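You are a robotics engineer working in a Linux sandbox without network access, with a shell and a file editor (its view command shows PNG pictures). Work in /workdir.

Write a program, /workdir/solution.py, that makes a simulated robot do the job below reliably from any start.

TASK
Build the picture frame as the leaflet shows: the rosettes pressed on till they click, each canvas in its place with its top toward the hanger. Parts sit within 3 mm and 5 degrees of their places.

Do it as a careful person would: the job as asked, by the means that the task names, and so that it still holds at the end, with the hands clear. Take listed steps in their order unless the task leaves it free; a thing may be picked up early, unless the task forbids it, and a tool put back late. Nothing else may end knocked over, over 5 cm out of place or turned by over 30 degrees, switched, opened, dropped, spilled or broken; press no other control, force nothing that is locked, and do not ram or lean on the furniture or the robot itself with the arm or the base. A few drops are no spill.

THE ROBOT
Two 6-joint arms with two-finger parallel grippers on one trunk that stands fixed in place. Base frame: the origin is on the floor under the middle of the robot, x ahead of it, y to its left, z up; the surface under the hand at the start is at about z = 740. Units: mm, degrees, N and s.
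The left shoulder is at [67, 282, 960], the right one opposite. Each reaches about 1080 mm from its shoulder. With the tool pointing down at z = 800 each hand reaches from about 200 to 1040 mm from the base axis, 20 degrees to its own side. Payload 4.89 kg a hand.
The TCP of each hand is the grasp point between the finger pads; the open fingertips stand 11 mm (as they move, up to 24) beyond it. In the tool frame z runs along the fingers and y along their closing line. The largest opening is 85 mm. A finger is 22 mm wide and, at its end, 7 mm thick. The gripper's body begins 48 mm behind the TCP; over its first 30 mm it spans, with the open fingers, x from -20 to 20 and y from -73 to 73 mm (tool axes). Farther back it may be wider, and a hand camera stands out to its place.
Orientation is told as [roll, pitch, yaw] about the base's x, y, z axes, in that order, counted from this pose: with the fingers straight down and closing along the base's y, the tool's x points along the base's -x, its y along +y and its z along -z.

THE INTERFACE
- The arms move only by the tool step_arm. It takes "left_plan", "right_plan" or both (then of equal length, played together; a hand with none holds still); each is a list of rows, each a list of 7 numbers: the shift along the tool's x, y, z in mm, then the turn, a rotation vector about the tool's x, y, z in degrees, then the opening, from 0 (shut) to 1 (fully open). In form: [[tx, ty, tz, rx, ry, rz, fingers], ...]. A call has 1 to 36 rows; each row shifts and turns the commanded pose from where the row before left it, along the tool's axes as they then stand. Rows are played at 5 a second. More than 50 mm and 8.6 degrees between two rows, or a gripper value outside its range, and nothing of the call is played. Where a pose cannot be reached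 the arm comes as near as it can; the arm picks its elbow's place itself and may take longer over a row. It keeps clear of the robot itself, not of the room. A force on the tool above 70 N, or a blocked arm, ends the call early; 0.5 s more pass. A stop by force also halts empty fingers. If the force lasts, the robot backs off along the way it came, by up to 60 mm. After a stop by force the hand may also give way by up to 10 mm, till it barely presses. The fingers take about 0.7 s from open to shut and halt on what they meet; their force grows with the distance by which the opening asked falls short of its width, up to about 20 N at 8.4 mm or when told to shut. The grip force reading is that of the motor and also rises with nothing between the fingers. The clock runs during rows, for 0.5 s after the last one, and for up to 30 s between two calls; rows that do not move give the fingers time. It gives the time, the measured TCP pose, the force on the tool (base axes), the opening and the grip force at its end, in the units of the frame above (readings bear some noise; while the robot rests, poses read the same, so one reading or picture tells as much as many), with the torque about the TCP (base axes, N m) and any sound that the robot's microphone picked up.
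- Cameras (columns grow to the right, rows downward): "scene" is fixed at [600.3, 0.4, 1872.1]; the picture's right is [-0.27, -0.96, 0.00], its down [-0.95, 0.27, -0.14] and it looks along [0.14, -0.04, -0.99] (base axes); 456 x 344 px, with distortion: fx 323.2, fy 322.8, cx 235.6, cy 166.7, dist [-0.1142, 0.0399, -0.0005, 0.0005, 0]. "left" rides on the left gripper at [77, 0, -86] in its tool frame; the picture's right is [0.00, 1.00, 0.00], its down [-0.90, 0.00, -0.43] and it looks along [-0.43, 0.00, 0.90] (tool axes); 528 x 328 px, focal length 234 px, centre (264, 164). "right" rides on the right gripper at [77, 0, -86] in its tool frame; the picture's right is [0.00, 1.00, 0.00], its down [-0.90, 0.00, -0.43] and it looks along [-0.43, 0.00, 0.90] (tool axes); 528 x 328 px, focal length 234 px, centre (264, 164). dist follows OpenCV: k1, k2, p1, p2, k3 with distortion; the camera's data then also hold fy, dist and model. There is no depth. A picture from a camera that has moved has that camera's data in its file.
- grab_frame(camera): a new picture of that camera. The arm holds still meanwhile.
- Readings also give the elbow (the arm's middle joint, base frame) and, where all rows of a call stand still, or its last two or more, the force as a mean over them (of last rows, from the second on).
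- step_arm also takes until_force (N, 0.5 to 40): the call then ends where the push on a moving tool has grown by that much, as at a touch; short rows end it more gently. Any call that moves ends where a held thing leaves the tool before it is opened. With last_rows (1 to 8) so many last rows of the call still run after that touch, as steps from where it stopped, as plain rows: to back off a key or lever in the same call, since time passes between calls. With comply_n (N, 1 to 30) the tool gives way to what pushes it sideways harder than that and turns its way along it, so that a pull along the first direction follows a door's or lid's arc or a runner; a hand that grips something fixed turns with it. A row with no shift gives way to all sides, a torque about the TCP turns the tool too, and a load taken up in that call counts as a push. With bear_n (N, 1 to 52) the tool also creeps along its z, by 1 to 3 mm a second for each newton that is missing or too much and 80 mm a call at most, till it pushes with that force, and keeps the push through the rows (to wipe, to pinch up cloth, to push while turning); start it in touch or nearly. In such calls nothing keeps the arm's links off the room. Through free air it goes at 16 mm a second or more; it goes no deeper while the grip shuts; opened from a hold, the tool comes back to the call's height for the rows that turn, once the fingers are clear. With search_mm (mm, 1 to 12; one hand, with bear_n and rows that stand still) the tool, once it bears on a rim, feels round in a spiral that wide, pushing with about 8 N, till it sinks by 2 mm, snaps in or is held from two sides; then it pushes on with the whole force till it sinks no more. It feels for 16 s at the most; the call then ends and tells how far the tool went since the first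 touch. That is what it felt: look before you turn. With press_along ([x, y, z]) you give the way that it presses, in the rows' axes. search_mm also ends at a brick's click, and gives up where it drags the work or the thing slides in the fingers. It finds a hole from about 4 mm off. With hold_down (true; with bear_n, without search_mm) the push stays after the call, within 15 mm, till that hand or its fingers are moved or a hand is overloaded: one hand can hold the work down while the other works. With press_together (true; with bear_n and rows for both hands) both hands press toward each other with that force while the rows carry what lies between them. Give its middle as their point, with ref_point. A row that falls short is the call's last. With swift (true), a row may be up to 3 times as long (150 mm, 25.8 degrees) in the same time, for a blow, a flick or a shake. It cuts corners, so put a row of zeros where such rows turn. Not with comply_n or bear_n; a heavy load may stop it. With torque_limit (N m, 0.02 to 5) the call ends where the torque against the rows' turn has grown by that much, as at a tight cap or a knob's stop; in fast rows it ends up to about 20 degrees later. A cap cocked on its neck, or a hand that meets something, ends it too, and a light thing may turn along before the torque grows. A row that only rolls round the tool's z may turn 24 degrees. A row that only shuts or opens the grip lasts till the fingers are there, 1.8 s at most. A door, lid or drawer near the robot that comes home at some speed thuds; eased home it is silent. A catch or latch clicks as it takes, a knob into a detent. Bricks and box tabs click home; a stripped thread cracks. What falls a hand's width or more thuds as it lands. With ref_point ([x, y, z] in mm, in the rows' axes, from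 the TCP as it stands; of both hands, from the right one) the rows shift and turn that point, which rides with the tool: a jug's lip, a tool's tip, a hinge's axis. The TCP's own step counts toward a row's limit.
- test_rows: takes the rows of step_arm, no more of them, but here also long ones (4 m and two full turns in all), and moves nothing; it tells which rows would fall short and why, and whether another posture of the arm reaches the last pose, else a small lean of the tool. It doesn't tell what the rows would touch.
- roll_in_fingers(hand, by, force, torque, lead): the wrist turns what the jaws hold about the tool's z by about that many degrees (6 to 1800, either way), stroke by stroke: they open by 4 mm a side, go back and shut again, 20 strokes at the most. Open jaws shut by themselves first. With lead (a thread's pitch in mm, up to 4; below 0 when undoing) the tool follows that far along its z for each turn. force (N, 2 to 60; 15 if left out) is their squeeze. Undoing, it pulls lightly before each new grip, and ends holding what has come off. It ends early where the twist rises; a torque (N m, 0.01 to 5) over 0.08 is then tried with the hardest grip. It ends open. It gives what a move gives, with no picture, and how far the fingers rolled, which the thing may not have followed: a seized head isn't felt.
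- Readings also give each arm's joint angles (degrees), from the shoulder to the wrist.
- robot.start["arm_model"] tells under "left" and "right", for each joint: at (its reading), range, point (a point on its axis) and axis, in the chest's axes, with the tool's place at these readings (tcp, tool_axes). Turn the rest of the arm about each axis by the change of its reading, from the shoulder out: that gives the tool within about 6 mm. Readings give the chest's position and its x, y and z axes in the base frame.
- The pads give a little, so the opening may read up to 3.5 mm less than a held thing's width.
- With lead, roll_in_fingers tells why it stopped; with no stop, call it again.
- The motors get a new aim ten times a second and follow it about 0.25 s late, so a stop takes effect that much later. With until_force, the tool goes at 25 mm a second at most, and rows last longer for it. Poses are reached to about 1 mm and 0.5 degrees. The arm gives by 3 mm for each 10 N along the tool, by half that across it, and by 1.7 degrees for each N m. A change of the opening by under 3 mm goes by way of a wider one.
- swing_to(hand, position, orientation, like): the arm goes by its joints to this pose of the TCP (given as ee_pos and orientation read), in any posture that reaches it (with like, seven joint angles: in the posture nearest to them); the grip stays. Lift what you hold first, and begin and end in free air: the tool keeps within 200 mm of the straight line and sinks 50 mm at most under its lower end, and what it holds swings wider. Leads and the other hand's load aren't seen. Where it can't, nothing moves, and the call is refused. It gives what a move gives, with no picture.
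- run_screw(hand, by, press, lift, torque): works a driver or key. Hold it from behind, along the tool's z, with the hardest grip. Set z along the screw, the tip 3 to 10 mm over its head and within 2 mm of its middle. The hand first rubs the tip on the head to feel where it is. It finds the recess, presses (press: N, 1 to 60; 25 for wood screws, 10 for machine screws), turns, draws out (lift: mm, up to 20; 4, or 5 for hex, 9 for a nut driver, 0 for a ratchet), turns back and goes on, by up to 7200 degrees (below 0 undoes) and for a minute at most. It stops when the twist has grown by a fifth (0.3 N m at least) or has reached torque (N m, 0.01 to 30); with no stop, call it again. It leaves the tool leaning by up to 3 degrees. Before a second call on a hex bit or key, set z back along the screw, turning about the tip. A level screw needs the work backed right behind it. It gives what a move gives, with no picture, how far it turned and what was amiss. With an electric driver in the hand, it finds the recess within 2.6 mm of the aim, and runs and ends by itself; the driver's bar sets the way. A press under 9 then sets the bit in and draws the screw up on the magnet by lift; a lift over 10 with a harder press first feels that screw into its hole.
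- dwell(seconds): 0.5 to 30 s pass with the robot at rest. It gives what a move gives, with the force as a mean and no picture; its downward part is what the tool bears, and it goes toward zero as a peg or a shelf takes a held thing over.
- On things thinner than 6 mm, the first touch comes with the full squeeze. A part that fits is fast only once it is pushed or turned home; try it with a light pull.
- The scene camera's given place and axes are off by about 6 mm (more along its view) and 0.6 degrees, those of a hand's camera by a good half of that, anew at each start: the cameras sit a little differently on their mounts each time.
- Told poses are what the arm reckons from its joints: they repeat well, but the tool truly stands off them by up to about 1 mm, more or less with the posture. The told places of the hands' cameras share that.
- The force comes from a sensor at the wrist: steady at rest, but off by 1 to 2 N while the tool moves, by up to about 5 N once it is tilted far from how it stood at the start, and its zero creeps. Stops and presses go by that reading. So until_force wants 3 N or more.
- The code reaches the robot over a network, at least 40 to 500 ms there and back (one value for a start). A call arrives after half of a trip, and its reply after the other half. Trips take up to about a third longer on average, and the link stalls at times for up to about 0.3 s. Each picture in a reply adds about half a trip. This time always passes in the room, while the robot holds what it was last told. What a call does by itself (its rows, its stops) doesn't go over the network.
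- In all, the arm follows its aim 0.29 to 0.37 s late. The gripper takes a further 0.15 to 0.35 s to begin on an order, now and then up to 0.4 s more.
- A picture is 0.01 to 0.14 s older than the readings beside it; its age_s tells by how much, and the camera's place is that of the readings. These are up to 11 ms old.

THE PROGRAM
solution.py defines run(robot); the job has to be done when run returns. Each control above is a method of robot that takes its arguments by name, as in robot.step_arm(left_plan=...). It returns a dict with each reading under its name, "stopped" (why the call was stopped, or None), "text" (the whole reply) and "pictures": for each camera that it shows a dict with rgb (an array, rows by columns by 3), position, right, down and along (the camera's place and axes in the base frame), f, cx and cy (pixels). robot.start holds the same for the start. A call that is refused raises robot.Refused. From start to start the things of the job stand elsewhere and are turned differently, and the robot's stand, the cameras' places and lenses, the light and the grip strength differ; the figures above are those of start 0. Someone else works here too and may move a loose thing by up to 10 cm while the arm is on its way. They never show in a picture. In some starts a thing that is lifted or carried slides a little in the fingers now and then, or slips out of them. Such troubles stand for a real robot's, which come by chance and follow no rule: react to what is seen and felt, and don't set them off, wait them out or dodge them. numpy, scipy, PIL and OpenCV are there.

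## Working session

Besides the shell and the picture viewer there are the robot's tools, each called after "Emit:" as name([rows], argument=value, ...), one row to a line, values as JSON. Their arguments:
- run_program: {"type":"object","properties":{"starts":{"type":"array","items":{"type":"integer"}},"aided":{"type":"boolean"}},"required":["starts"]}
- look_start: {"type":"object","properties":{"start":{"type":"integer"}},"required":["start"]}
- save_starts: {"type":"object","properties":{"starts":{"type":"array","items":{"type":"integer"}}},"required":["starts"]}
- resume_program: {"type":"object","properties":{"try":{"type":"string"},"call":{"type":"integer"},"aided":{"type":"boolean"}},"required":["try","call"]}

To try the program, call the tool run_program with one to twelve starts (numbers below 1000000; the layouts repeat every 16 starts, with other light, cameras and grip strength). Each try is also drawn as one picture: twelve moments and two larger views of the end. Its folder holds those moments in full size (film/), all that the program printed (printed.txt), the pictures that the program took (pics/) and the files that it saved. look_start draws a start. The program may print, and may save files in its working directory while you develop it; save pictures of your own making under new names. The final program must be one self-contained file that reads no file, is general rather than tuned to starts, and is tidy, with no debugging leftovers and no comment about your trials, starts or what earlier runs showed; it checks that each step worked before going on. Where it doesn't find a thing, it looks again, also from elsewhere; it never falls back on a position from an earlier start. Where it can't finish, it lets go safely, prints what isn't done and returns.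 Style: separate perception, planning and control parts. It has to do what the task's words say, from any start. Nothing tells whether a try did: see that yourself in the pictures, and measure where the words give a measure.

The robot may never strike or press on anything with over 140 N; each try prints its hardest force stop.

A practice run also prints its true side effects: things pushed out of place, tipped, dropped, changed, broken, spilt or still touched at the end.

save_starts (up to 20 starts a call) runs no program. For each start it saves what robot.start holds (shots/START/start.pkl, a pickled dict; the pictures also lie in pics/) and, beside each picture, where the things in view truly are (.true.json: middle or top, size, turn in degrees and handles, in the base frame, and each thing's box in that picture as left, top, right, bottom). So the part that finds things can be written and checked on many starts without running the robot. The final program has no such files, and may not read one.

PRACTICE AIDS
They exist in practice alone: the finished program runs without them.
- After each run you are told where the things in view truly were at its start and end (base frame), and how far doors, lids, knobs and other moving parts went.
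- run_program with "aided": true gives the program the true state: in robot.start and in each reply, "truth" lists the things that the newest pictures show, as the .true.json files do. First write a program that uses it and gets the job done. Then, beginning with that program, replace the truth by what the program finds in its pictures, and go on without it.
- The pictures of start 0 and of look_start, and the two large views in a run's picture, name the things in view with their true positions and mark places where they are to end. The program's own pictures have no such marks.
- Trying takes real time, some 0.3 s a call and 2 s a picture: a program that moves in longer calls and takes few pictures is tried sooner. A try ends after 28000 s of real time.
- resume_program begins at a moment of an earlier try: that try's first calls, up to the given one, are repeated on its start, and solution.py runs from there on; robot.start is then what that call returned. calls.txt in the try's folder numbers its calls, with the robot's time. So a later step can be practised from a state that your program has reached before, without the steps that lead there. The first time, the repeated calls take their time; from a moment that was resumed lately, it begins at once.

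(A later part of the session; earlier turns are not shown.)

View /workdir/tmp/b.png

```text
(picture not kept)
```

```bash
cd /workdir && wc -l src/c_perception.py && sed -n 1,470p src/c_perception.py
```

```text
812 src/c_perception.py
# ======================================================================================
# Perception
# ======================================================================================

GAMMA = 2.2
EDGE_TOLERANCE = 0.6    # by how many mm an edge may lie off and still count
WARMTH = np.array([1, 1, -1], np.float32)


@dataclass
class Camera:
    """What has been learnt about one hand camera."""
    mount: np.ndarray               # its pose in the tool frame
    table_colour: np.ndarray = None

    def tints_of(self, colours):
        """The tints that it shows for things of these colours, the brightest of which may dazzle it."""
        return tints(np.minimum((colours + 12) * (self.table_colour + 12) / np.add(GREEN, 12) - 12, 255),
                     self.table_colour)


def sample(image, pixels, interpolation=cv2.INTER_LINEAR):
    return cv2.remap(image, np.asarray(pixels, np.float32), None, interpolation, borderMode=cv2.BORDER_REPLICATE)


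def recent_property(method):
    """A property that is remembered for the last few objects only, to spare memory."""
    return property(lru_cache(maxsize=4)(method))


class View:
    """A picture of a hand camera with the state of that hand."""
    DIRECTIONS = 12

    def __init__(self, picture, camera, tool_position, gap):
        axes = Rotation.from_matrix(np.c_[picture["right"], picture["down"], picture["along"]]).as_matrix()
        self.tool = pose(tool_position, axes @ CAMERA_MOUNT[:3, :3].T)
        self.camera, self.gap = camera, gap
        self.rgb = picture["rgb"]
        self.focal = picture["f"]
        self.centre = np.array([picture["cx"], picture["cy"]]) - 0.5
        self.size = np.array(self.rgb.shape[1::-1])

    @property
    def eye(self):
        return self.tool @ self.camera.mount

    @recent_property
    def smooth(self):
        return cv2.GaussianBlur(self.rgb.astype(np.float32), (0, 0), 0.7)

    @cached_property
    def exposure(self):
        return np.clip(np.percentile(self.smooth[..., 1], 80) / 170, 0.5, 1.2)

    @recent_property
    def light_gradients(self):
        """Gradients of the linear light, across and down. In these, blur does not shift an edge."""
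        light = cv2.GaussianBlur((self.rgb.astype(np.float32) / 255) ** GAMMA, (0, 0), 0.7)
        return cv2.Scharr(light, -1, 1, 0) / 32, cv2.Scharr(light, -1, 0, 1) / 32

    @recent_property
    def gain(self):
        """Turns a step of linear light into one of grey levels, alike for dim and bright pictures."""
        grey = np.maximum(cv2.GaussianBlur(self.smooth, (0, 0), 2.0), 40) / 255
        return (255 / GAMMA / grey ** (GAMMA - 1) / self.exposure).astype(np.float32)

    @recent_property
    def edge_maps(self):
        """For each direction of an edge's normal, how much every pixel looks like such an edge.

        The value is negative where the colours grow colder in that direction.
        """
        across, down = (cv2.Scharr(self.smooth, -1, *order) / (32 * self.exposure) for order in ((1, 0), (0, 1)))
        xx, xy, yy = (across * across).sum(2), (across * down).sum(2), (down * down).sum(2)
        warmer_across, warmer_down = across @ WARMTH, down @ WARMTH
        maps = np.empty((self.DIRECTIONS, *xx.shape), np.float16)
        for index, angle in enumerate(np.arange(self.DIRECTIONS) * np.pi / self.DIRECTIONS):
            c, s = np.float32(np.cos(angle)), np.float32(np.sin(angle))
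            normal = np.sqrt(np.maximum(xx * c * c + 2 * xy * c * s + yy * s * s, 0))
            along = np.sqrt(np.maximum(xx + yy - normal ** 2, 0))
            strength = np.maximum(normal - along, 0)
            maps[index] = np.copysign(strength / (strength + 10), warmer_across * c + warmer_down * s)
        return maps

    def project(self, points, eye=None):
        local = apply(inverse(self.eye if eye is None else eye), points)
        return local[..., :2] / np.maximum(local[..., 2:], 1) * self.focal + self.centre

    def sees(self, points, occluders=(), border=5):
        """Which points lie in the picture, hidden neither by the hand nor by a (shape, pose) given."""
        pixels = self.project(points)
        seen = ((pixels > border) & (pixels < self.size - 1 - border)).all(1)
        screens = [(hand_boxes(self.gap + 2.2), self.tool, 1.5)] + [(s.boxes, place, 0.8) for s, place in occluders]
        for boxes, place, margin in screens:
            back, left = inverse(place), np.flatnonzero(seen)
            seen[left] = ~rays_blocked(apply(back, self.eye[:3, 3]), apply(back, points[left]), boxes, margin)
        return seen

    def free_pixels(self):
        """A mask of the picture without its rim and without the hand."""
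        free = np.zeros(self.size[::-1], np.uint8)
        free[2:-2, 2:-2] = 1
        for low, high in hand_boxes(self.gap):
            corners = apply(self.tool, corners_of([(low - 2, high + 2)]))
            corners = corners[apply(inverse(self.eye), corners)[:, 2] > 5]
            cv2.fillConvexPoly(free, cv2.convexHull(self.project(corners).astype(np.int32)), 0)
        return free

    def visible_edges(self, shape, place, occluders):
        """Points and tangents (base frame) and warm sides of the edges of a body that show in this picture."""
        points, tangents, normals, other_normals, creases, warm_sides = shape.edges
        eye = apply(inverse(place), self.eye[:3, 3])
        front, other_front = ((n * (eye - points)).sum(1) > 0 for n in (normals, other_normals))
        index = np.flatnonzero((front != other_front) | (front & creases))
        index = index[~rays_blocked(eye, points[index], shape.boxes, -0.15)]
        index = index[self.sees(apply(place, points[index]), occluders)]
        return apply(place, points[index]), tangents[index] @ place[:3, :3].T, warm_sides[index]


class Outline:
    """The edges that a group of bodies should show in one view, and where the picture has them."""

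    def __init__(self, view, bodies, occluders=()):
        self.view = view
        found = [view.visible_edges(shape, place, [*occluders, *bodies[:i], *bodies[i + 1:]])
                 for i, (shape, place) in enumerate(bodies)]
        self.points, tangents, self.warm_sides = (np.concatenate(column) for column in zip(*found))
        self.pixels = view.project(self.points)
        along = view.project(self.points + 0.3 * tangents) - self.pixels
        self.along = along / (np.linalg.norm(along, axis=1, keepdims=True) + 1e-9)
        self.normals = self.along[:, ::-1] * (1, -1)
        self.scale = view.focal / apply(inverse(view.eye), self.points)[:, 2]

    def flow(self, frame):
        """How the points move in the picture for each of the six small motions in that frame."""
        steps = [frame @ twist(0.05 * unit) @ inverse(frame) for unit in np.eye(6)]
        return np.stack([(self.view.project(apply(step, self.points)) - self.pixels) / 0.05 for step in steps], 2)

    def jacobian(self, frame):
        return np.einsum("ki,kij->kj", self.normals, self.flow(frame))

    def edgeness(self, index, shifts):
        """How much the picture looks like their edge at some of the points, after each of many shifts (px)."""
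        pixels = self.pixels[index, :, None].astype(np.float32) + shifts
        u, v = (np.clip(np.rint(pixels[:, i]).astype(np.int32), 0, self.view.size[i] - 1) for i in (0, 1))
        angle = np.arctan2(self.normals[index, 1], self.normals[index, 0])
        half_turns, direction = np.divmod(np.rint(angle / np.pi * View.DIRECTIONS).astype(int), View.DIRECTIONS)
        found = self.view.edge_maps[direction[:, None], v, u].astype(np.float32)
        wrong_way = found * (self.warm_sides[index] * (-1.0) ** half_turns).astype(np.float32)[:, None] < 0
        return np.where(wrong_way, 0, abs(found))

    def measure(self, reach):
        """Offset (px) along the normal to the best edge within reach, and its strength."""
        offsets = np.arange(-reach - 1, reach + 1.01, 0.25)
        line = self.pixels[:, None] + offsets[:, None] * self.normals[:, None]
        slope = sum(sample(gradient, line + k * self.along[:, None], cv2.INTER_CUBIC) * weight[:, None, None]
                    for k in (-1, 0, 1) for gradient, weight in zip(self.view.light_gradients, self.normals.T)) / 3
        size = np.linalg.norm(slope * sample(self.view.gain, self.pixels[:, None]), axis=2)
        peaks = np.zeros_like(size)
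        peaks[:, 2:-2] = size[:, 2:-2] * ((size[:, 2:-2] >= size[:, 1:-3]) & (size[:, 2:-2] > size[:, 3:-1]))
        peaks[slope @ WARMTH * self.warm_sides[:, None] < 0] = 0
        rows = np.arange(len(size))
        best = (peaks * np.exp(-0.5 * (offsets / reach) ** 2)).argmax(1)
        strength = peaks[rows, best]
        best = np.clip(best, 2, len(offsets) - 3)
        before, peak, after = (size[rows, best + k] for k in (-2, 0, 2))
        fraction = np.clip((before - after) / (2 * (before - 2 * peak + after) - 1e-9), -0.5, 0.5)
        return offsets[best] + 0.5 * fraction, strength


@dataclass
class Fit:
    """A rigid correction of where some bodies were thought to be."""
    motion: np.ndarray
    support: float              # share of their edges that the pictures confirm, in the worst direction
    spread: np.ndarray = None   # standard errors in the frame of the fit


def shifted(bodies, motion):
    return [(shape, motion @ place) for shape, place in bodies]


def edge_weights(residuals, strength, noise):
    return np.clip((strength - 2) / 12, 0, 1) / (1 + (residuals / (2 * noise)) ** 2) / noise ** 2 / 3


def search_motion(outlines, frame, ranges):
    """The motion within the ranges that lays the outlines best on the edges of their pictures."""
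    free = np.flatnonzero(ranges)
    flows = [outline.flow(frame)[..., free] for outline in outlines]
    across = [np.einsum("ki,kij->kj", o.normals, flow) ** 2 for o, flow in zip(outlines, flows)]
    total = np.vstack(across).sum(0) + 1e-9
    speed = np.sqrt((np.vstack(across) ** 2).sum(0) / total)
    counts = np.maximum(np.asarray(ranges)[free] * speed / 1.3, 1)
    counts *= min(1.0, (12000 / np.prod(2 * counts + 1)) ** (1 / len(free)))
    axes = [np.linspace(-1, 1, 2 * max(1, round(count)) + 1) for count in counts]
    shares = np.array(list(itertools.product(*axes)), np.float32)
    grid = shares * np.asarray(ranges, np.float32)[free]
    score = -0.02 * len(free) * (shares ** 2).mean(1)
    stride = max(1, sum(len(o.points) for o in outlines) // 300)
    for outline, flow, squares in zip(outlines, flows, across):
        index = np.arange(0, len(flow), stride)
        for batch in np.array_split(index, len(index) // 30 + 1):
            found = outline.edgeness(batch, flow[batch].astype(np.float32) @ grid.T)
            score += stride * (squares[batch] / total).sum(1).astype(np.float32) @ found
    best = np.zeros(6)
    best[free] = grid[score.argmax()]
    return best


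def fit_bodies(views, bodies, frame, ranges, spreads, occluders=()):
    """Moves a rigid group of (shape, pose) onto the pictures' edges.

    ranges says how far to search, and spreads how far it is likely to be off, for the three shifts
    and the three turns in the given frame.
    """
    def trace(vector):
        motion = frame @ twist(vector) @ inverse(frame)
        outlines = [Outline(view, shifted(bodies, motion), occluders) for view in views]
        return motion, [outline for outline in outlines if len(outline.points) > 5]

    vector = np.zeros(6)
    motion, outlines = trace(vector)
    if outlines and np.any(ranges):
        vector = search_motion(outlines, frame, ranges)
    stiffness = np.diag(1 / np.square(spreads))
    for reach in (3.5, 2.5, 1.5, 1.5):
        motion, outlines = trace(vector)
        if not outlines:
            return Fit(np.eye(4), 0.0, np.asarray(spreads, float))
        jacobian = np.vstack([outline.jacobian(motion @ frame) for outline in outlines])
        offsets, strength = np.hstack([outline.measure(reach) for outline in outlines])
        step = np.zeros(6)
        for _ in range(4):
            weights = edge_weights(offsets - jacobian @ step, strength, max(0.3, reach / 5))
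            hessian = jacobian.T @ (jacobian * weights[:, None]) + stiffness
            step = np.linalg.solve(hessian, jacobian.T @ (weights * offsets) - stiffness @ vector)
        vector = untwist(twist(vector) @ twist(step))
    scale = np.concatenate([outline.scale for outline in outlines])
    confirmed = (abs(offsets - jacobian @ step) < np.maximum(0.9, EDGE_TOLERANCE * scale)) & (strength > 3.5)
    squares = jacobian[:, np.asarray(spreads) >= 1.5] ** 2 + scale[:, None] ** 2 / len(scale)
    support = min([confirmed.mean(), *(confirmed @ squares / squares.sum(0))])
    return Fit(frame @ twist(vector) @ inverse(frame), support, np.sqrt(np.diag(np.linalg.inv(hessian))))


def fit_lying(views, part, occluders=(), shift=6.0, swing=6.0, slide=0.0):
    """Refines a loose part in the plane that it lies in. Returns its pose and the support for it."""
    swing = min(swing, np.degrees(1.5 * shift / (part.kind.size[0] / 2)))
    if part.kind is ROSETTE:
        swing = ROSETTE.symmetry / 2
    fit = fit_bodies(views, [(part.kind.shape, part.place)], part.place, (max(shift, slide), shift, 0, 0, 0, swing),
                     (10, 10, 0.6, 0.02, 0.02, 30), occluders)
    moved = inverse(part.place) @ fit.motion @ part.place
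    return part.place @ level(*moved[:2, 3], 0, yaw_of(moved)), fit.support


def sighting_slope(kind, held, width):
    """How aslant the hand's camera sees the best landmark of a held bar; infinite if it sees none well."""
    if not kind.landmarks:
        return 0.0
    points = apply(held, kind.landmarks)
    local, nudged = (apply(inverse(CAMERA_MOUNT), p) for p in (points, points + held[:3, 0]))
    rays, nudged_rays = local[:, :2] / local[:, 2:], nudged[:, :2] / nudged[:, 2:]
    seen = ((abs(rays) < (1.0, 0.62)).all(1) & (np.linalg.norm(nudged_rays - rays, axis=1) > 1 / 215)
            & ~rays_blocked(CAMERA_MOUNT[:3, 3], points, hand_boxes(width), 1))
    sights = apply(inverse(held), CAMERA_MOUNT[:3, 3]) - kind.landmarks
    return np.where(seen, abs(sights[:, 0] / sights[:, 2]), np.inf).min()


def fit_held(view, kind, held, doubt, occluders=()):
    """Refines the pose of a part in the tool frame. It can only have slid and swung between the pads.

    With a doubt of zero it is taken to have kept its depth and pitch, which one picture shows least well.
    """
    place = view.tool @ held
    closing = view.tool[:3, 1]
    along = np.cross(closing, place[:3, 2])
    along /= np.linalg.norm(along)
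    pinch = apply(view.tool, (0, 0, finger_length(view.gap) - 4))
    frame = pose(pinch, np.c_[along, closing, np.cross(along, closing)])
    slide = max(doubt, 1) * np.isfinite(sighting_slope(kind, held, view.gap))
    pitch = 0 if kind is ROSETTE else doubt * min(6.0, np.degrees(8 / kind.size[0]))
    ranges = (2.5 * slide, 0, 2.5 * doubt, 0, pitch, 0)
    spreads = (2 * slide + 0.02, 0.7, 0.12 + 1.5 * doubt, 0.3, 0.12 + pitch / 2, 5 if kind is ROSETTE else 0.7)
    fit = fit_bodies([view], [(kind.shape, place)], frame, ranges, spreads, occluders)
    return inverse(view.tool) @ fit.motion @ place, fit.support


def track_held(view, kind, held, keen, occluders=()):
    """The pose of a part in the fingers and its support. If not keen, only a plain slide is believed."""
    firm, firm_support = fit_held(view, kind, held, 0, occluders)
    if firm_support > 0.7 and (kind is ROSETTE or not keen):
        return firm, firm_support
    fits = []
    for doubt in (1, 2) if kind is ROSETTE else (1, 2, 4):
        loose, support = fit_held(view, kind, held, doubt, occluders)
        unlikeliness = np.linalg.norm((loose - firm)[:3, 3]) if kind is ROSETTE else doubt - 1
        fits.append((loose, support - 0.03 * unlikeliness))
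        if support > 0.75:
            break
    loose, support = max(fits, key=lambda fit: fit[1])
    slide = abs(apply(inverse(firm) @ loose, kind.shape.corners) - kind.shape.corners).max()
    if support > max(firm_support + 0.15, 0.5) or keen and slide > 2.5 and support > max(firm_support - 0.05, 0.5):
        return loose, support
    return firm, firm_support


def fit_frame(views, bodies, occluders=(), shift=4.0):
    """Refines the pose of the board, the first of the bodies, together with those that are on it."""
    board = bodies[0][1]
    frame = pose(np.r_[np.mean([view.tool[:2, 3] for view in views], 0), TABLE_Z])
    flat = level(*board[:2, 3], TABLE_Z, yaw_of(board))
    fit = fit_bodies(views, shifted(bodies, flat @ inverse(board)), frame, (shift, shift, 1.2, 0, 0, shift / 3),
                     (4, 4, 0.3, 0.03, 0.03, 2), occluders)
    return fit.motion @ flat, fit.support


def fit_fitted(views, kind, place, occluders, play=2.0):
    """Refines a part that lies flat in its slot, within so many mm of a pose."""
    swing = ROSETTE.symmetry / 2 if kind is ROSETTE else np.degrees(1.5 * play / kind.size[0])
    ranges = np.array((play, play, 0, 0, 0, swing)) * (play > 1)
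    fit = fit_bodies(views, [(kind.shape, place)], place, ranges, (play, play, 0.02, 0.01, 0.01, swing), occluders)
    return fit.motion @ place, fit.support


def calibrate(views, board):
    """Finds how a camera sits on its hand from its views of the board. Returns the board's pose or None."""
    camera = views[0].camera
    sightings = []
    for view in views:
        frame = pose(board[:3, 3], view.eye[:3, :3])
        seen = board
        for ranges in ((12, 12, 12, 0, 0, 0), (3, 3, 3, 0, 0, 2)):
            fit = fit_bodies([view], [(BOARD.shape, seen)], frame, ranges, (20, 20, 20, 1, 1, 3))
            seen = fit.motion @ seen
        if fit.support > 0.45:
            sightings.append((view, seen))
    if len(sightings) < 4:
        return None
    relative = [inverse(view.eye) @ seen for view, seen in sightings]

    def misfit(vector):
        mount, place = CAMERA_MOUNT @ twist(vector[:6]), board @ twist(vector[6:])
        errors = [untwist(inverse(place) @ view.tool @ mount @ seen) / (0.2, 0.2, 0.3, 0.12, 0.12, 0.05)
                  for (view, _), seen in zip(sightings, relative)]
        upright = [(place[2, 3] - TABLE_Z) / 0.5, *np.degrees(place[:2, 2]) / 0.05]
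        return np.r_[np.ravel(errors), upright, vector[:6] / (4, 4, 4, 0.5, 0.5, 0.5)]

    solution = least_squares(misfit, np.zeros(12), loss="soft_l1")
    if np.sqrt(np.mean(np.minimum(solution.fun ** 2, 100))) > 2.5:
        return None
    camera.mount = CAMERA_MOUNT @ twist(solution.x[:6])
    place = board @ twist(solution.x[6:])
    return level(*place[:3, 3], yaw_of(place))


# --------------------------------------------------------------------------------------
# Finding things by their colours
# --------------------------------------------------------------------------------------

def tints(colours, table_colour):
    """Brightness, redness and blueness against the table: alike in any light and camera."""
    ratio = np.log((np.asarray(colours, np.float32) + 12) / (np.asarray(table_colour, np.float32) + 12))
    mix = np.array([[0.2, 1.5, 0], [0.3, -1.5, -0.7], [0.1, 0, 0.7]], np.float32)
    return ratio @ mix


def paint(colours, shape, x, y):
    """Paints in the colours that a shape shows from above at points of its own frame."""
    for colour, centre_x, centre_y, half_x, half_y in shape.patches:
        dx, dy = abs(x - centre_x), abs(y - centre_y)
        colours[np.hypot(dx, dy) <= half_x if half_y is None else (dx <= half_x) & (dy <= half_y)] = colour
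    if shape.picture is not None:
        inside = (abs(x) < 34.9) & (abs(y) < 24.9)
        colours[inside] = sample(shape.picture, np.dstack([x + 33.75, y + 23.75]) / 2.5)[inside]


def look_from_above(kind, x, y):
    """The colours that a part on the table shows at a grid of points of its own frame."""
    colours = np.full((*x.shape, 3), GREEN, np.float32)
    for shape, place in ((kind.shape, pose()), *kind.mounted):
        local = apply(inverse(place), np.dstack([x, y, np.zeros_like(x)]))
        paint(colours, shape, local[..., 0], local[..., 1])
    return colours


def likeness(first, second):
    first, second = (a.reshape(-1, 3) - a.reshape(-1, 3).mean(0) for a in (first, second))
    return float((first * second).sum() / (np.linalg.norm(first) * np.linalg.norm(second) + 1e-9))


def motif_match(view, kind, place, occluders=()):
    """How well a canvas' face shows its picture, and the same for what tells its top from its bottom."""
    x, y = np.meshgrid(np.arange(-31.25, 32, 2.5), np.arange(-21.25, 22, 2.5))
    points = apply(place, np.dstack([x, y, np.full_like(x, CANVAS_HEIGHT)]))
    visible = view.sees(points.reshape(-1, 3), occluders, border=1).reshape(x.shape)
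    paired = visible & visible[::-1, ::-1]
    if paired.mean() < 0.3:
        return 0.0, 0.0
    blurred = cv2.GaussianBlur(view.smooth, (0, 0), 1.0)
    seen = tints(sample(blurred, view.project(points)), view.camera.table_colour)
    known = tints(look_from_above(kind, x, y), GREEN)
    even = known + known[::-1, ::-1]
    calm = 1 / (1 + sum(slope ** 2 for slope in np.gradient(even, axis=(0, 1))).sum(2, keepdims=True) / 0.1)
    lopsided = [(calm * (picture - picture[::-1, ::-1]))[paired] for picture in (seen, known)]
    return likeness(seen[visible], known[visible]), likeness(*lopsided)


def hanger_side(views, board):
    """Above zero if the brass ring lies on the board's +y side, below if on the other."""
    angle = np.radians(np.arange(20, 161, 10))
    evidence = []
    for side in (1, -1):
        peaks = []
        for view in views:
            ring = np.stack([np.c_[r * np.cos(angle), side * (HANGER[1] - 10 + r * np.sin(angle)),
                                   np.full(len(angle), HANGER[2])] for r in np.arange(7, 18)])
            points = apply(board, ring)
            if view.sees(points.reshape(-1, 3)).all():
                colours = tints(sample(view.smooth, view.project(points)), view.camera.table_colour)
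                peaks.append(np.median(np.ptp(colours[..., 1] - colours[..., 2], axis=0)))
        evidence.append(np.median(peaks) if peaks else 0.0)
    return evidence[0] - evidence[1]


def look_template(kind, yaw, step):
    """A zero-mean picture of a part with a rim of table, and the area that it covers."""
    half = np.array(kind.size[:2]) / 2 + (3 if kind.motif else 10)
    extent = np.ceil(abs(turn("z", yaw)[:2, :2]) @ half / step)
    x, y = np.meshgrid(*(np.arange(-2 * n, 2 * n + 1) * step / 2 for n in extent))
    x, y = np.moveaxis(np.dstack([x, y]) @ turn("z", yaw)[:2, :2], 2, 0)
    picture = tints(cv2.GaussianBlur(look_from_above(kind, x, y), (0, 0), 1.3)[::2, ::2], GREEN)
    area = ((abs(x) <= half[0]) & (abs(y) <= half[1]))[::2, ::2]
    return (picture - picture[area].mean(0)) * area[..., None], area.astype(np.float32)


def match_look(image, step, kind, yaws):
    """For each pixel of a map of tints, the best likeness to a part that lies there, and its yaw."""
    stack = np.dstack([image, (image ** 2).sum(2)])
    best, best_yaw = np.zeros(image.shape[:2], np.float32), np.zeros(image.shape[:2])
    for yaw in yaws:
        template, area = look_template(kind, yaw, step)
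        match = sum(cv2.filter2D(image[..., c], -1, template[..., c]) for c in range(3))
        sums = cv2.filter2D(stack, -1, area)
        energy = np.maximum(sums[..., 3] - (sums[..., :3] ** 2).sum(2) / area.sum(), 1e-6)
        own = (template ** 2).sum()
        score = match / np.sqrt(own * np.maximum(energy, 0.3 * own)) * np.minimum(1, 4 * own / energy)
        best_yaw[score > best] = yaw
        best = np.maximum(best, score)
    return best, best_yaw


class TableMap:
    """Some views laid together into one picture of the table from above."""
    STEP = 2.0
    PLANE = TABLE_Z + 12

    def __init__(self, views, low=(560, -740), high=(1240, 740)):
        self.low = np.array(low, float)
        x, y = np.meshgrid(*(np.arange(a, b, self.STEP) for a, b in zip(low, high)))
        self.points = np.dstack([x, y, np.full_like(x, self.PLANE)])
        warped = [self._warp(view) for view in views]
        self._learn_table_colours(views, warped)
        total = sum(weight for _, weight in warped)
        self.seen = total > 0
        self.image = sum(tints(colours, view.camera.table_colour) * weight[..., None]
                         for view, (colours, weight) in zip(views, warped)) / (total[..., None] + 1e-30)
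        self.image = self.image.astype(np.float32)
        self.bare = (self.seen & (abs(self.image[..., 1:]) < 0.2).all(2)).astype(np.uint8)
```

```bash
cd /workdir && sed -n 470,812p src/c_perception.py; cat xlib.py; ls tmp/*.py
```

```text
        self.bare = (self.seen & (abs(self.image[..., 1:]) < 0.2).all(2)).astype(np.uint8)

    @classmethod
    def around(cls, views, place):
        return cls(views, place[:2, 3] - 300, place[:2, 3] + 300)

    def _warp(self, view):
        pixels = view.project(self.points)
        inset = sample(cv2.distanceTransform(view.free_pixels(), cv2.DIST_L2, 3), pixels)
        span = np.linalg.norm(self.points - view.eye[:3, 3], axis=2)
        return sample(view.smooth, pixels), (np.minimum(inset / 12, 1) ** 3 * (300 / span) ** 16)

    def _learn_table_colours(self, views, warped):
        middle = (self.points[..., 0] > 660) & (self.points[..., 0] < 1060) & (abs(self.points[..., 1]) < 560)
        for camera in (view.camera for view in views):
            if camera.table_colour is None:
                colours = np.vstack([colours[(weight > 0) & middle]
                                     for view, (colours, weight) in zip(views, warped) if view.camera is camera])
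                greenness = (colours[:, 1] + 1) / (colours[:, 0] + 1)
                camera.table_colour = np.median(colours[greenness >= np.percentile(greenness, 35)], axis=0)

    @cached_property
    def _coarse(self):
        return cv2.pyrDown(self.image)

    @cached_property
    def _extent(self):
        disc = cv2.getStructuringElement(cv2.MORPH_ELLIPSE, (9, 9))
        _, labels, stats, _ = cv2.connectedComponentsWithStats(cv2.morphologyEx(self.bare, cv2.MORPH_OPEN, disc))
        areas = np.r_[0, stats[1:, cv2.CC_STAT_AREA]]
        patches = cv2.findNonZero((areas[labels] >= 0.2 * areas.max()).astype(np.uint8))
        return cv2.fillConvexPoly(np.zeros_like(self.bare), cv2.convexHull(patches), 1) > 0

    @cached_property
    def leaflet(self):
        """The leaflet, found as a strip of its width in the back half that does not look like table."""
        odd, points = colour_misfit(self._coarse, 0), self.points[::2, ::2]
        allowed = self._extent[::2, ::2] & (points[..., 0] > np.median(self.points[self._extent][:, 0]))
        grid = 2 * self.STEP * np.dstack(np.meshgrid(np.arange(-20, 21), np.arange(-62, 63)))
        fits = []
        for yaw in range(-20, 21):
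            x, y = np.moveaxis(grid @ turn("z", yaw)[:2, :2], 2, 0)
            paper = (x > 0) & (x < 30) & (abs(y) < Leaflet.HALF_WIDTH)
            rim = (abs(x) < 30) & (abs(y) < Leaflet.HALF_WIDTH + 30) & ~paper
            scores = cv2.filter2D(odd, -1, paper / paper.sum() - rim / rim.sum())[allowed]
            fits.append((scores.max(), *points[allowed][scores.argmax(), :2], TABLE_Z, yaw))
        return Leaflet(level(*max(fits)[1:]))

    @cached_property
    def top(self):
        """Where the table top is."""
        return self._extent & ~self.leaflet.hides(self.points)

    def lookup(self, mask, points):
        """The values of a mask of this map at points on the table; False outside it."""
        column, row = np.moveaxis(np.rint((points[..., :2] - self.low) / self.STEP).astype(int), -1, 0)
        inside = (row >= 0) & (row < mask.shape[0]) & (column >= 0) & (column < mask.shape[1])
        return inside & mask[np.clip(row, 0, mask.shape[0] - 1), np.clip(column, 0, mask.shape[1] - 1)]

    def space_round(self, place, reach):
        """Points over the table round a place, up to the height at which a part would lie on the frame."""
        points = np.mgrid[-reach:reach + 1:5, -reach:reach + 1:5, 7:32:8].reshape(3, -1).T + (*place[:2, 3], TABLE_Z)
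        return points[self.lookup(self.top, points)]

    def find(self, kind, allowed, count):
        """Up to count best matches of a kind whose middles lie in the allowed mask."""
        swing = np.clip(np.degrees(20 / kind.size[0]), 4, 15)
        yaws = [0.0] if kind is ROSETTE else np.arange(0, kind.symmetry, swing)
        score, best_yaw = match_look(self._coarse, 2 * self.STEP, kind, yaws)
        score[~allowed[::2, ::2]] = 0
        found = []
        while len(found) < count and score.max() > 0.4:
            row, column = np.unravel_index(score.argmax(), score.shape)
            yaws = best_yaw[row, column] + swing * np.linspace(-2 / 3, 2 / 3, 5)
            found.append(self._refine(kind, 2 * row, 2 * column, yaws))
            score[self.covered_by(found[-1], 8)[::2, ::2]] = 0
            score[row, column] = 0
        return found

    def _refine(self, kind, row, column, yaws):
        half = round((np.hypot(*kind.size[:2]) / 2 + 24) / self.STEP)
        window = np.pad(self.image, ((half, half), (half, half), (0, 0)))
        window = window[row:row + 2 * half + 1, column:column + 2 * half + 1]
        middle = slice(half - 3, half + 4)
        score, best_yaw = (grid[middle, middle] for grid in match_look(window, self.STEP, kind, yaws))
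        best = np.unravel_index(score.argmax(), score.shape)
        x, y = self.low + self.STEP * np.array([column + best[1] - 3, row + best[0] - 3])
        return Part(kind, level(x, y, TABLE_Z, best_yaw[best]), float(score[best]))

    def covered_by(self, part, margin):
        local = apply(inverse(part.place), self.points)
        return (abs(local[..., :2]) < np.array(part.kind.size[:2]) / 2 + margin).all(2)


def detect(table_map, views, wanted, region, known=(), least_support=0.0):
    """Looks for so many parts of each kind in a region of a map, beside the known ones. Large things go first."""
    found = []
    for kind in sorted(wanted, key=lambda kind: -kind.size[0] * kind.size[1]):
        allowed = region.copy()
        for other in [*known, *found]:
            allowed &= ~table_map.covered_by(other, kind.size[1] / 2 - 2)
        candidates = []
        for part in table_map.find(kind, allowed, wanted[kind] + 2):
            near = sorted(views, key=lambda view: -view.sees(apply(part.place, kind.shape.corners)).sum()
                          + distance(view.eye, part.place) / 1000)[:2]
            place, support = fit_lying(near, part, shift=8)
            if kind.motif:
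                place = upright_canvas(near[0], kind, place)
            if support >= least_support:
                candidates.append(Part(kind, place, (2 * part.score + support) / 3))
        count = len(found) + wanted[kind]
        for part in sorted(candidates, key=lambda part: -part.score):
            if part.score > 0.5 and len(found) < count and table_map.lookup(allowed, part.place[:3, 3]):
                found.append(part)
                allowed &= ~table_map.covered_by(part, kind.size[1] / 2 - 2)
    return found


def upright_canvas(view, kind, place):
    """The pose of a canvas, turned half round if its picture shows the other way up."""
    return place @ level(0, 0, 0, 180) if motif_match(view, kind, place)[1] < 0 else place


# --------------------------------------------------------------------------------------
# Finding a part in any pose, also on top of others
# --------------------------------------------------------------------------------------

def colour_misfit(seen, expected):
    """From 0 for like tints to 1 for quite unlike ones. Light and shade count for less."""
    squares = (seen - expected) ** 2 @ np.array([0.4, 1, 1], np.float32)
    return squares / (squares + 0.09)


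@cache
def probes_of(kind):
    """Points of a part that show a known colour from every side, and those colours."""
    length, width, height = kind.size
    if kind.righted and not kind.upright.motif:
        points, colours = probes_of(kind.upright)
        return apply(kind.stance, points), colours
    if kind.motif:
        x, y = np.meshgrid(np.linspace(-31, 31, 10), np.linspace(-21, 21, 7))
        blurred = cv2.GaussianBlur(kind.shape.picture, (0, 0), 0.8)
        colours = sample(blurred, np.dstack([x + 33.75, y + 23.75]) / 2.5).reshape(-1, 3)
        return np.c_[x.ravel(), y.ravel(), np.full(x.size, height)], colours
    axes = [np.linspace(-half + 1.5, half - 1.5, count)
            for half, count in ((length / 2, 5 if kind is ROSETTE else 14), (width / 2, 5 if kind is ROSETTE else 3))]
    points = np.array(list(itertools.product(*axes, (1.5, height - 1.5))))
    points = points[within(points, kind.shape.boxes)]
    return points, np.tile(np.float32(kind.shape.patches[0][0]), (len(points), 1))


class Surprise:
    """One view at half its size, set against what the table with some known bodies should look like."""

    def __init__(self, view, bodies, table_map):
        self.view = view
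        free = view.free_pixels()[::2, ::2] > 0
        pixels = 2 * np.indices(free.shape)[::-1].reshape(2, -1).T
        rays = np.c_[(pixels - view.centre) / view.focal, np.ones(len(pixels))]
        eye, ways = view.eye[:3, 3], rays @ view.eye[:3, :3].T
        ground = eye + ways * (table_map.PLANE - eye[2]) / np.minimum(ways[:, 2:], -1e-3)
        self.free = free & table_map.lookup(table_map.top, ground).reshape(free.shape)
        self.seen = tints(cv2.pyrDown(view.smooth), view.camera.table_colour)
        expected, self.depth = self._render(rays, bodies)
        self.misfit = colour_misfit(self.seen, view.camera.tints_of(cv2.GaussianBlur(expected, (0, 0), 0.6)))

    def _render(self, rays, bodies):
        size = self.free.shape
        colours, depth = np.full((*size, 3), GREEN, np.float32), np.full(size, np.inf)
        for shape, place in bodies:
            eye = inverse(place) @ self.view.eye
            ways = rays @ eye[:3, :3].T
            aimed = np.isfinite(first_hits(eye[:3, 3], ways, shape.corners[None, [0, -1]]))
            hits = np.full(len(rays), np.inf)
            hits[aimed] = first_hits(eye[:3, 3], ways[aimed], shape.boxes)
            nearest = hits.reshape(size) < depth
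            depth[nearest] = hits.reshape(size)[nearest]
            points = 0.999 * (eye[:3, 3] + np.minimum(hits, 1e4)[:, None] * ways).reshape(*size, 3)
            paint(colours, shape, np.where(nearest, points[..., 0], 1e4), points[..., 1])
        return colours, depth

    def locate(self, points):
        """The pixels of points, and whether the points would show there."""
        local = apply(inverse(self.view.eye), points)
        pixels = np.rint((local[..., :2] / np.maximum(local[..., 2:], 1) * self.view.focal + self.view.centre) / 2)
        index = tuple(np.clip(pixels[..., 1 - i], 0, self.free.shape[i] - 1).astype(int) for i in (0, 1))
        return index, self.free[index] & (local[..., 2] < self.depth[index] + 2)

    def gains(self, points, colours):
        """How much better these colours at these points explain the picture, and which of the points show."""
        index, shown = self.locate(points)
        return (self.misfit[index] - colour_misfit(self.seen[index], self.view.camera.tints_of(colours))) * shown, shown


def clearance(kind, place, bodies):
    """By how much a part at that pose floats over the table and the bodies; below zero if it is sunk in them."""
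    inner = np.array(kind.size[:2]) / 2 - 2.5
    points = kind.shape.edges[0]
    points = apply(place, np.c_[np.clip(points[:, :2], -inner, inner), points[:, 2]])
    overhead, drops = points * (1, 1, 0) + (TABLE_Z + 100) * UP, [np.full(len(points), 100.0)]
    for shape, other in bodies:
        drops.append(first_hits(apply(inverse(other), overhead), np.tile(-other[2, :3], (len(points), 1)), shape.boxes))
    return (points[:, 2] - overhead[:, 2] + np.min(drops, 0)).min()


def fit_tilted(views, kind, place, occluders, slide):
    """Refines a part in all directions. Returns its pose and the support for it."""
    middle = pose((0, 0, kind.size[2] / 2))
    swing, roll = (np.degrees(4 / size) for size in kind.size[:2])
    spin = ROSETTE.symmetry / 2 if kind.upright is ROSETTE else 0
    for ranges in ((slide, 2.5, 3, 0, 0, spin), (0, 1, 1.5, roll, swing, swing), (slide, 1, 1, 0, 0, 0)):
        fit = fit_bodies(views, [(kind.shape, place)], place @ middle, ranges, (slide, 3, 3, 3, 3, 5), occluders)
        place = fit.motion @ place
    if kind.righted and kind.upright is ROSETTE:
        alike = (place @ kind.stance @ level(0, 0, 0, angle) @ inverse(kind.stance) for angle in range(0, 360, 2))
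        place = min(alike, key=tilt_of)
    return place, fit.support


def hole_doubt(views, part, occluders):
    """From 0 to 1: whether a rosette lacks a dark hole where its underside should be, or has one on its top."""
    place, evidence = part.place @ part.kind.stance, []
    middles = np.array([(0, 0, 0), *circle(1.2, 6), *circle(2.4, 12)])
    targets = middles[:, None] + np.vstack([circle(1.2, 4), circle(5.5, 12)])
    for view in views:
        sight = apply(inverse(place), view.eye[:3, 3])
        facing = sight[2] / np.linalg.norm(sight)
        points = apply(place, targets + (0, 0, 10 * (facing > 0)))
        if abs(facing) > 0.6 and view.sees(points[0], occluders).all():
            brightness = sample(view.smooth, view.project(points))[..., :2].sum(2)
            contrast = (brightness[:, :4].mean(1) / (brightness[:, 4:].min(1) + 1)).min()
            evidence.append(np.clip(np.sign(facing) * (0.78 - contrast) / 0.2, 0, 1))
    return np.mean(evidence) if evidence else 0.0


class Search:
    """Looks in some views for a part that the known bodies do not account for."""

    def __init__(self, views, bodies, table_map):
        self.views, self.bodies = views, bodies
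        self.surprises = [Surprise(view, bodies, table_map) for view in views]

    def presence(self, kind, place):
        """From -1 to 1: whether the colours speak for a part at that pose. It is 0 if little of it would show."""
        points, colours = probes_of(kind)
        gains, shown = np.hstack([surprise.gains(apply(place, points), colours) for surprise in self.surprises])
        return gains.sum() / shown.sum() if shown.sum() >= len(points) / 5 else 0.0

    def colour_scores(self, kind, places):
        """For many poses, how much a part in each of them would explain of the pictures."""
        probes, colours = probes_of(kind)
        scores = []
        for batch in np.array_split(places, len(places) // 1000 + 1):
            points = np.einsum("nij,kj->nki", batch[:, :3, :3], probes) + batch[:, None, :3, 3]
            gain = np.mean([surprise.gains(points, colours)[0].mean(1) for surprise in self.surprises], 0)
            scores.append(gain - 0.02 * np.maximum(TABLE_Z - points[..., 2].min(1), 0))
        return np.concatenate(scores)

    def likely_poses(self, kind, middles, count):
        """The level poses, with their middles at some of the given points, for which the colours speak most."""
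        odd, shown = 0, 0
        for surprise in self.surprises:
            index, visible = surprise.locate(middles)
            odd, shown = odd + surprise.misfit[index] * visible, shown + visible
        oddness = odd / np.maximum(shown, 2)
        middles = middles[np.argsort(-oddness)[:np.clip((oddness > 0.3).sum(), 1, 3000)]]
        swing = ROSETTE.symmetry if kind is ROSETTE else np.clip(np.degrees(24 / kind.size[0]), 5, 18)
        places = twists(np.array([(x, y, z - kind.size[2] / 2, 0, 0, yaw)
                                  for x, y, z in middles for yaw in np.arange(0, kind.symmetry, swing)]))
        scores = self.colour_scores(kind, places)
        for _ in range(count):
            best = places[scores.argmax()]
            yield best
            scores[(abs(apply(inverse(best), places[:, :3, 3])[:, :2]) < np.array(kind.size[:2]) / 2 + 5).all(1)] = -1

    def climb(self, kind, place):
        """Moves a pose to where the colours speak most for it, by trying ever closer clouds of poses round it."""
        random = np.random.default_rng(0)
        swing = 0 if kind is ROSETTE else np.clip(np.degrees(20 / kind.size[0]), 5, 12)
        spread = np.array([max(4, kind.size[0] / 20), 4, 5, swing if kind.upright.motif else 0, swing, swing])
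        for _ in range(12):
            steps = random.normal(size=(400, 6)) * spread
            best = steps[np.argsort(-self.colour_scores(kind, place @ twists(steps)))[:40]]
            place, spread = place @ twist(best.mean(0)), 1.2 * best.std(0)
        return place

    def stance_fits(self, part):
        """Fits of a part on each of its faces, lying flat on what is under it or leaning on something."""
        middle, is_round = apply(part.place, (0, 0, part.kind.size[2] / 2)), part.kind.upright is ROSETTE
        bodies = [body for body in self.bodies if distance(body[1], part.place) < 350]
        swing, slide = 24 if is_round else 6, max(4, part.kind.size[0] / 10)
        for kind in stances_of(part.kind.upright):
            for yaw in range(0, 360, 360 if not kind.righted else 45 if is_round else 180):
                flat = level(*middle[:2], TABLE_Z, yaw_of(part.place) + yaw)
                height = -clearance(kind, flat, bodies)
                for guess in (flat, raised(flat, height)) if height > 1 else (flat,):
                    yield Part(kind, *fit_lying(self.views, Part(kind, guess), bodies, 7, swing, slide))
                if height > 1 or part.is_stray:
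                    guess = part.place @ level(0, 0, (part.kind.size[2] - kind.size[2]) / 2, yaw)
                    guess = raised(guess, max(0, -clearance(kind, guess, bodies) - 3))
                    place, support = fit_tilted(self.views, kind, guess, bodies, slide)
                    yield Part(kind, place, support - 0.08)

    def implausibility(self, part):
        """How badly a part floats or is sunk in something. It may have knocked one loose thing aside."""
        def misfit(bodies):
            return 0.08 * max(0, abs(clearance(part.kind, part.place, bodies)) - 2)

        near = [body for body in self.bodies if distance(body[1], part.place) < 350]
        costs = [misfit(near)]
        for i, (shape, place) in enumerate(near):
            if costs[0] > 0.12 and shape is not BOARD.shape and place[2, 3] < TABLE_Z + 1:
                costs.append(0.12 + misfit(near[:i] + near[i + 1:]))
        return min(costs)

    def rated(self, fit):
        """A fit whose score also tells whether a part can lie like that, and whether the colours agree."""
        score = fit.score - self.implausibility(fit)
        score += 0.4 * (self.presence(fit.kind, fit.place) - 0.3) - 0.03 * (fit.kind.righted is not None)
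        if fit.kind.upright is ROSETTE:
            score -= 0.4 * hole_doubt(self.views, fit, self.bodies)
        return replace(fit, score=score)

    def lie_of(self, part):
        """How a part that may have fallen lies."""
        return max(map(self.rated, self.stance_fits(part)), key=lambda fit: fit.score)

    def strays(self, kind, middles):
        """The ways in which a part of that kind seems to lie with its middle near one of some points."""
        looks = stances_of(kind)[::2] if kind.motif else (kind,)
        guesses = [Part(look, self.climb(look, place))
                   for look in looks for place in self.likely_poses(look, middles, 3)]
        presences = [self.presence(guess.kind, guess.place) for guess in guesses]
        least = max(0.1, *presences) / 2
        return [self.lie_of(guess) for guess, presence in zip(guesses, presences) if presence > least]


def best_of(fits, least_score):
    """The best of some fits if it is good enough, as a list of one or none."""
    return sorted((fit for fit in fits if fit.score > least_score), key=lambda fit: fit.score)[-1:]


import numpy as np, pickle, time
from scipy.spatial.transform import Rotation as Rot
R0=np.diag([-1.,1,-1])
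def ori(roll=0,pitch=0,yaw=0): return Rot.from_euler('xyz',[roll,pitch,yaw],degrees=True).as_matrix()@R0
class X:
    def __init__(s,robot):
        s.r=robot; s.last=robot.start; s.open={'left':1.,'right':1.}; s.n=0; s.store=[]
    def pose(s,h): return np.array(s.last[h+'_ee_pos'],float), ori(*s.last[h+'_orientation'])
    def move(s,h,p,R,op=None,step=40,rstep=8,hold=0,**kw):
        p0,Ra=s.pose(h); p=np.array(p,float)
        if op is not None: s.open[h]=op
        rv=Rot.from_matrix(Ra.T@R).as_rotvec()
        n=int(max(1,np.ceil(np.linalg.norm(p-p0)/step),np.ceil(np.degrees(np.linalg.norm(rv))/rstep)))
        rows=[];Rc=Ra
        for i in range(n):
            rows.append([*map(float,Rc.T@((p-p0)/n)),*map(float,np.degrees(rv)/n),s.open[h]])
            Rc=Rc@Rot.from_rotvec(rv/n).as_matrix()
        rows+= [[0,0,0,0,0,0,s.open[h]]]*hold
        for i in range(0,len(rows),36):
            s.last=s.r.step_arm(**{h+'_plan':rows[i:i+36]},**kw)
        q,Rq=s.pose(h)
        print(h,'->',p.round(1),'err',(q-p).round(1),'rot',np.degrees(Rot.from_matrix(R.T@Rq).as_rotvec()).round(2),'stop',s.last['stopped'],'F',s.last[h+'_force'],'gap',s.last[h+'_finger_gap'],'t',s.last['clock'],list(s.last.get('pictures',{})))
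        return s.last
    def snap(s,h,name):
        r=s.r.grab_frame(camera=h)
        pic=r['pictures'][h]
        pickle.dump({'pic':pic,'read':{k:v for k,v in s.last.items() if k!='pictures'},'reply':{k:v for k,v in r.items() if k!='pictures'}},open(f'{name}.pkl','wb'))
        return pic
    def look(s,h,target,dist,R,name):
        along=R@np.array([-0.43,0,0.903]); cam=np.array(target,float)-along*dist
        s.move(h,cam-R@np.array([77,0,-86.]),R,hold=1)
        return s.snap(h,name)
def ik(h,p,R):
    """returns (stretch mm, joints)"""
    sg=1 if h=='left' else -1
    s=np.array([60,420*sg,960.]); a=R[:,2]
    w=np.array(p,float)-242*a-s
    r=np.hypot(w[0],w[1]); 
    phi=np.arctan2(w[1],w[0])+sg*np.arcsin(133.3/r)
    u=np.array([np.cos(phi),np.sin(phi),0]); n=np.array([-np.sin(phi),np.cos(phi),0])
    e=np.cross(a,n); e/=np.linalg.norm(e)
    q=w-99.7*e
    return np.hypot(q@u,q[2]), np.degrees(phi), np.degrees(np.arccos(np.clip(n@a,-1,1)))
tmp/ba.py
tmp/chk.py
tmp/core.py
tmp/cs.py
tmp/drift.py
tmp/e1.py
tmp/e2.py
tmp/e3.py
tmp/e4.py
tmp/ed.py
tmp/ends.py
tmp/exp_old.py
tmp/fitb.py
tmp/fitb2.py
tmp/fitp.py
tmp/g1.py
tmp/h1.py
tmp/h2.py
tmp/hb.py
tmp/hr.py
tmp/l.py
tmp/lf.py
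tmp/mem.py
tmp/mkmotifs.py
tmp/mont.py
tmp/mot.py
tmp/mot2.py
tmp/mot3.py
tmp/o.py
tmp/recal.py
tmp/rr.py
tmp/rv.py
tmp/s1.py
tmp/s2.py
tmp/s3.py
tmp/s4.py
tmp/s5.py
tmp/sv.py
tmp/t.py
tmp/t1.py
tmp/t10.py
tmp/t11.py
tmp/t12.py
tmp/t13.py
tmp/t14.py
tmp/t15.py
tmp/t16.py
tmp/t2.py
tmp/t5.py
tmp/t6.py
tmp/t7.py
tmp/t8.py
tmp/t9.py
tmp/unused.py
tmp/z.py
tmp/zb.py
```

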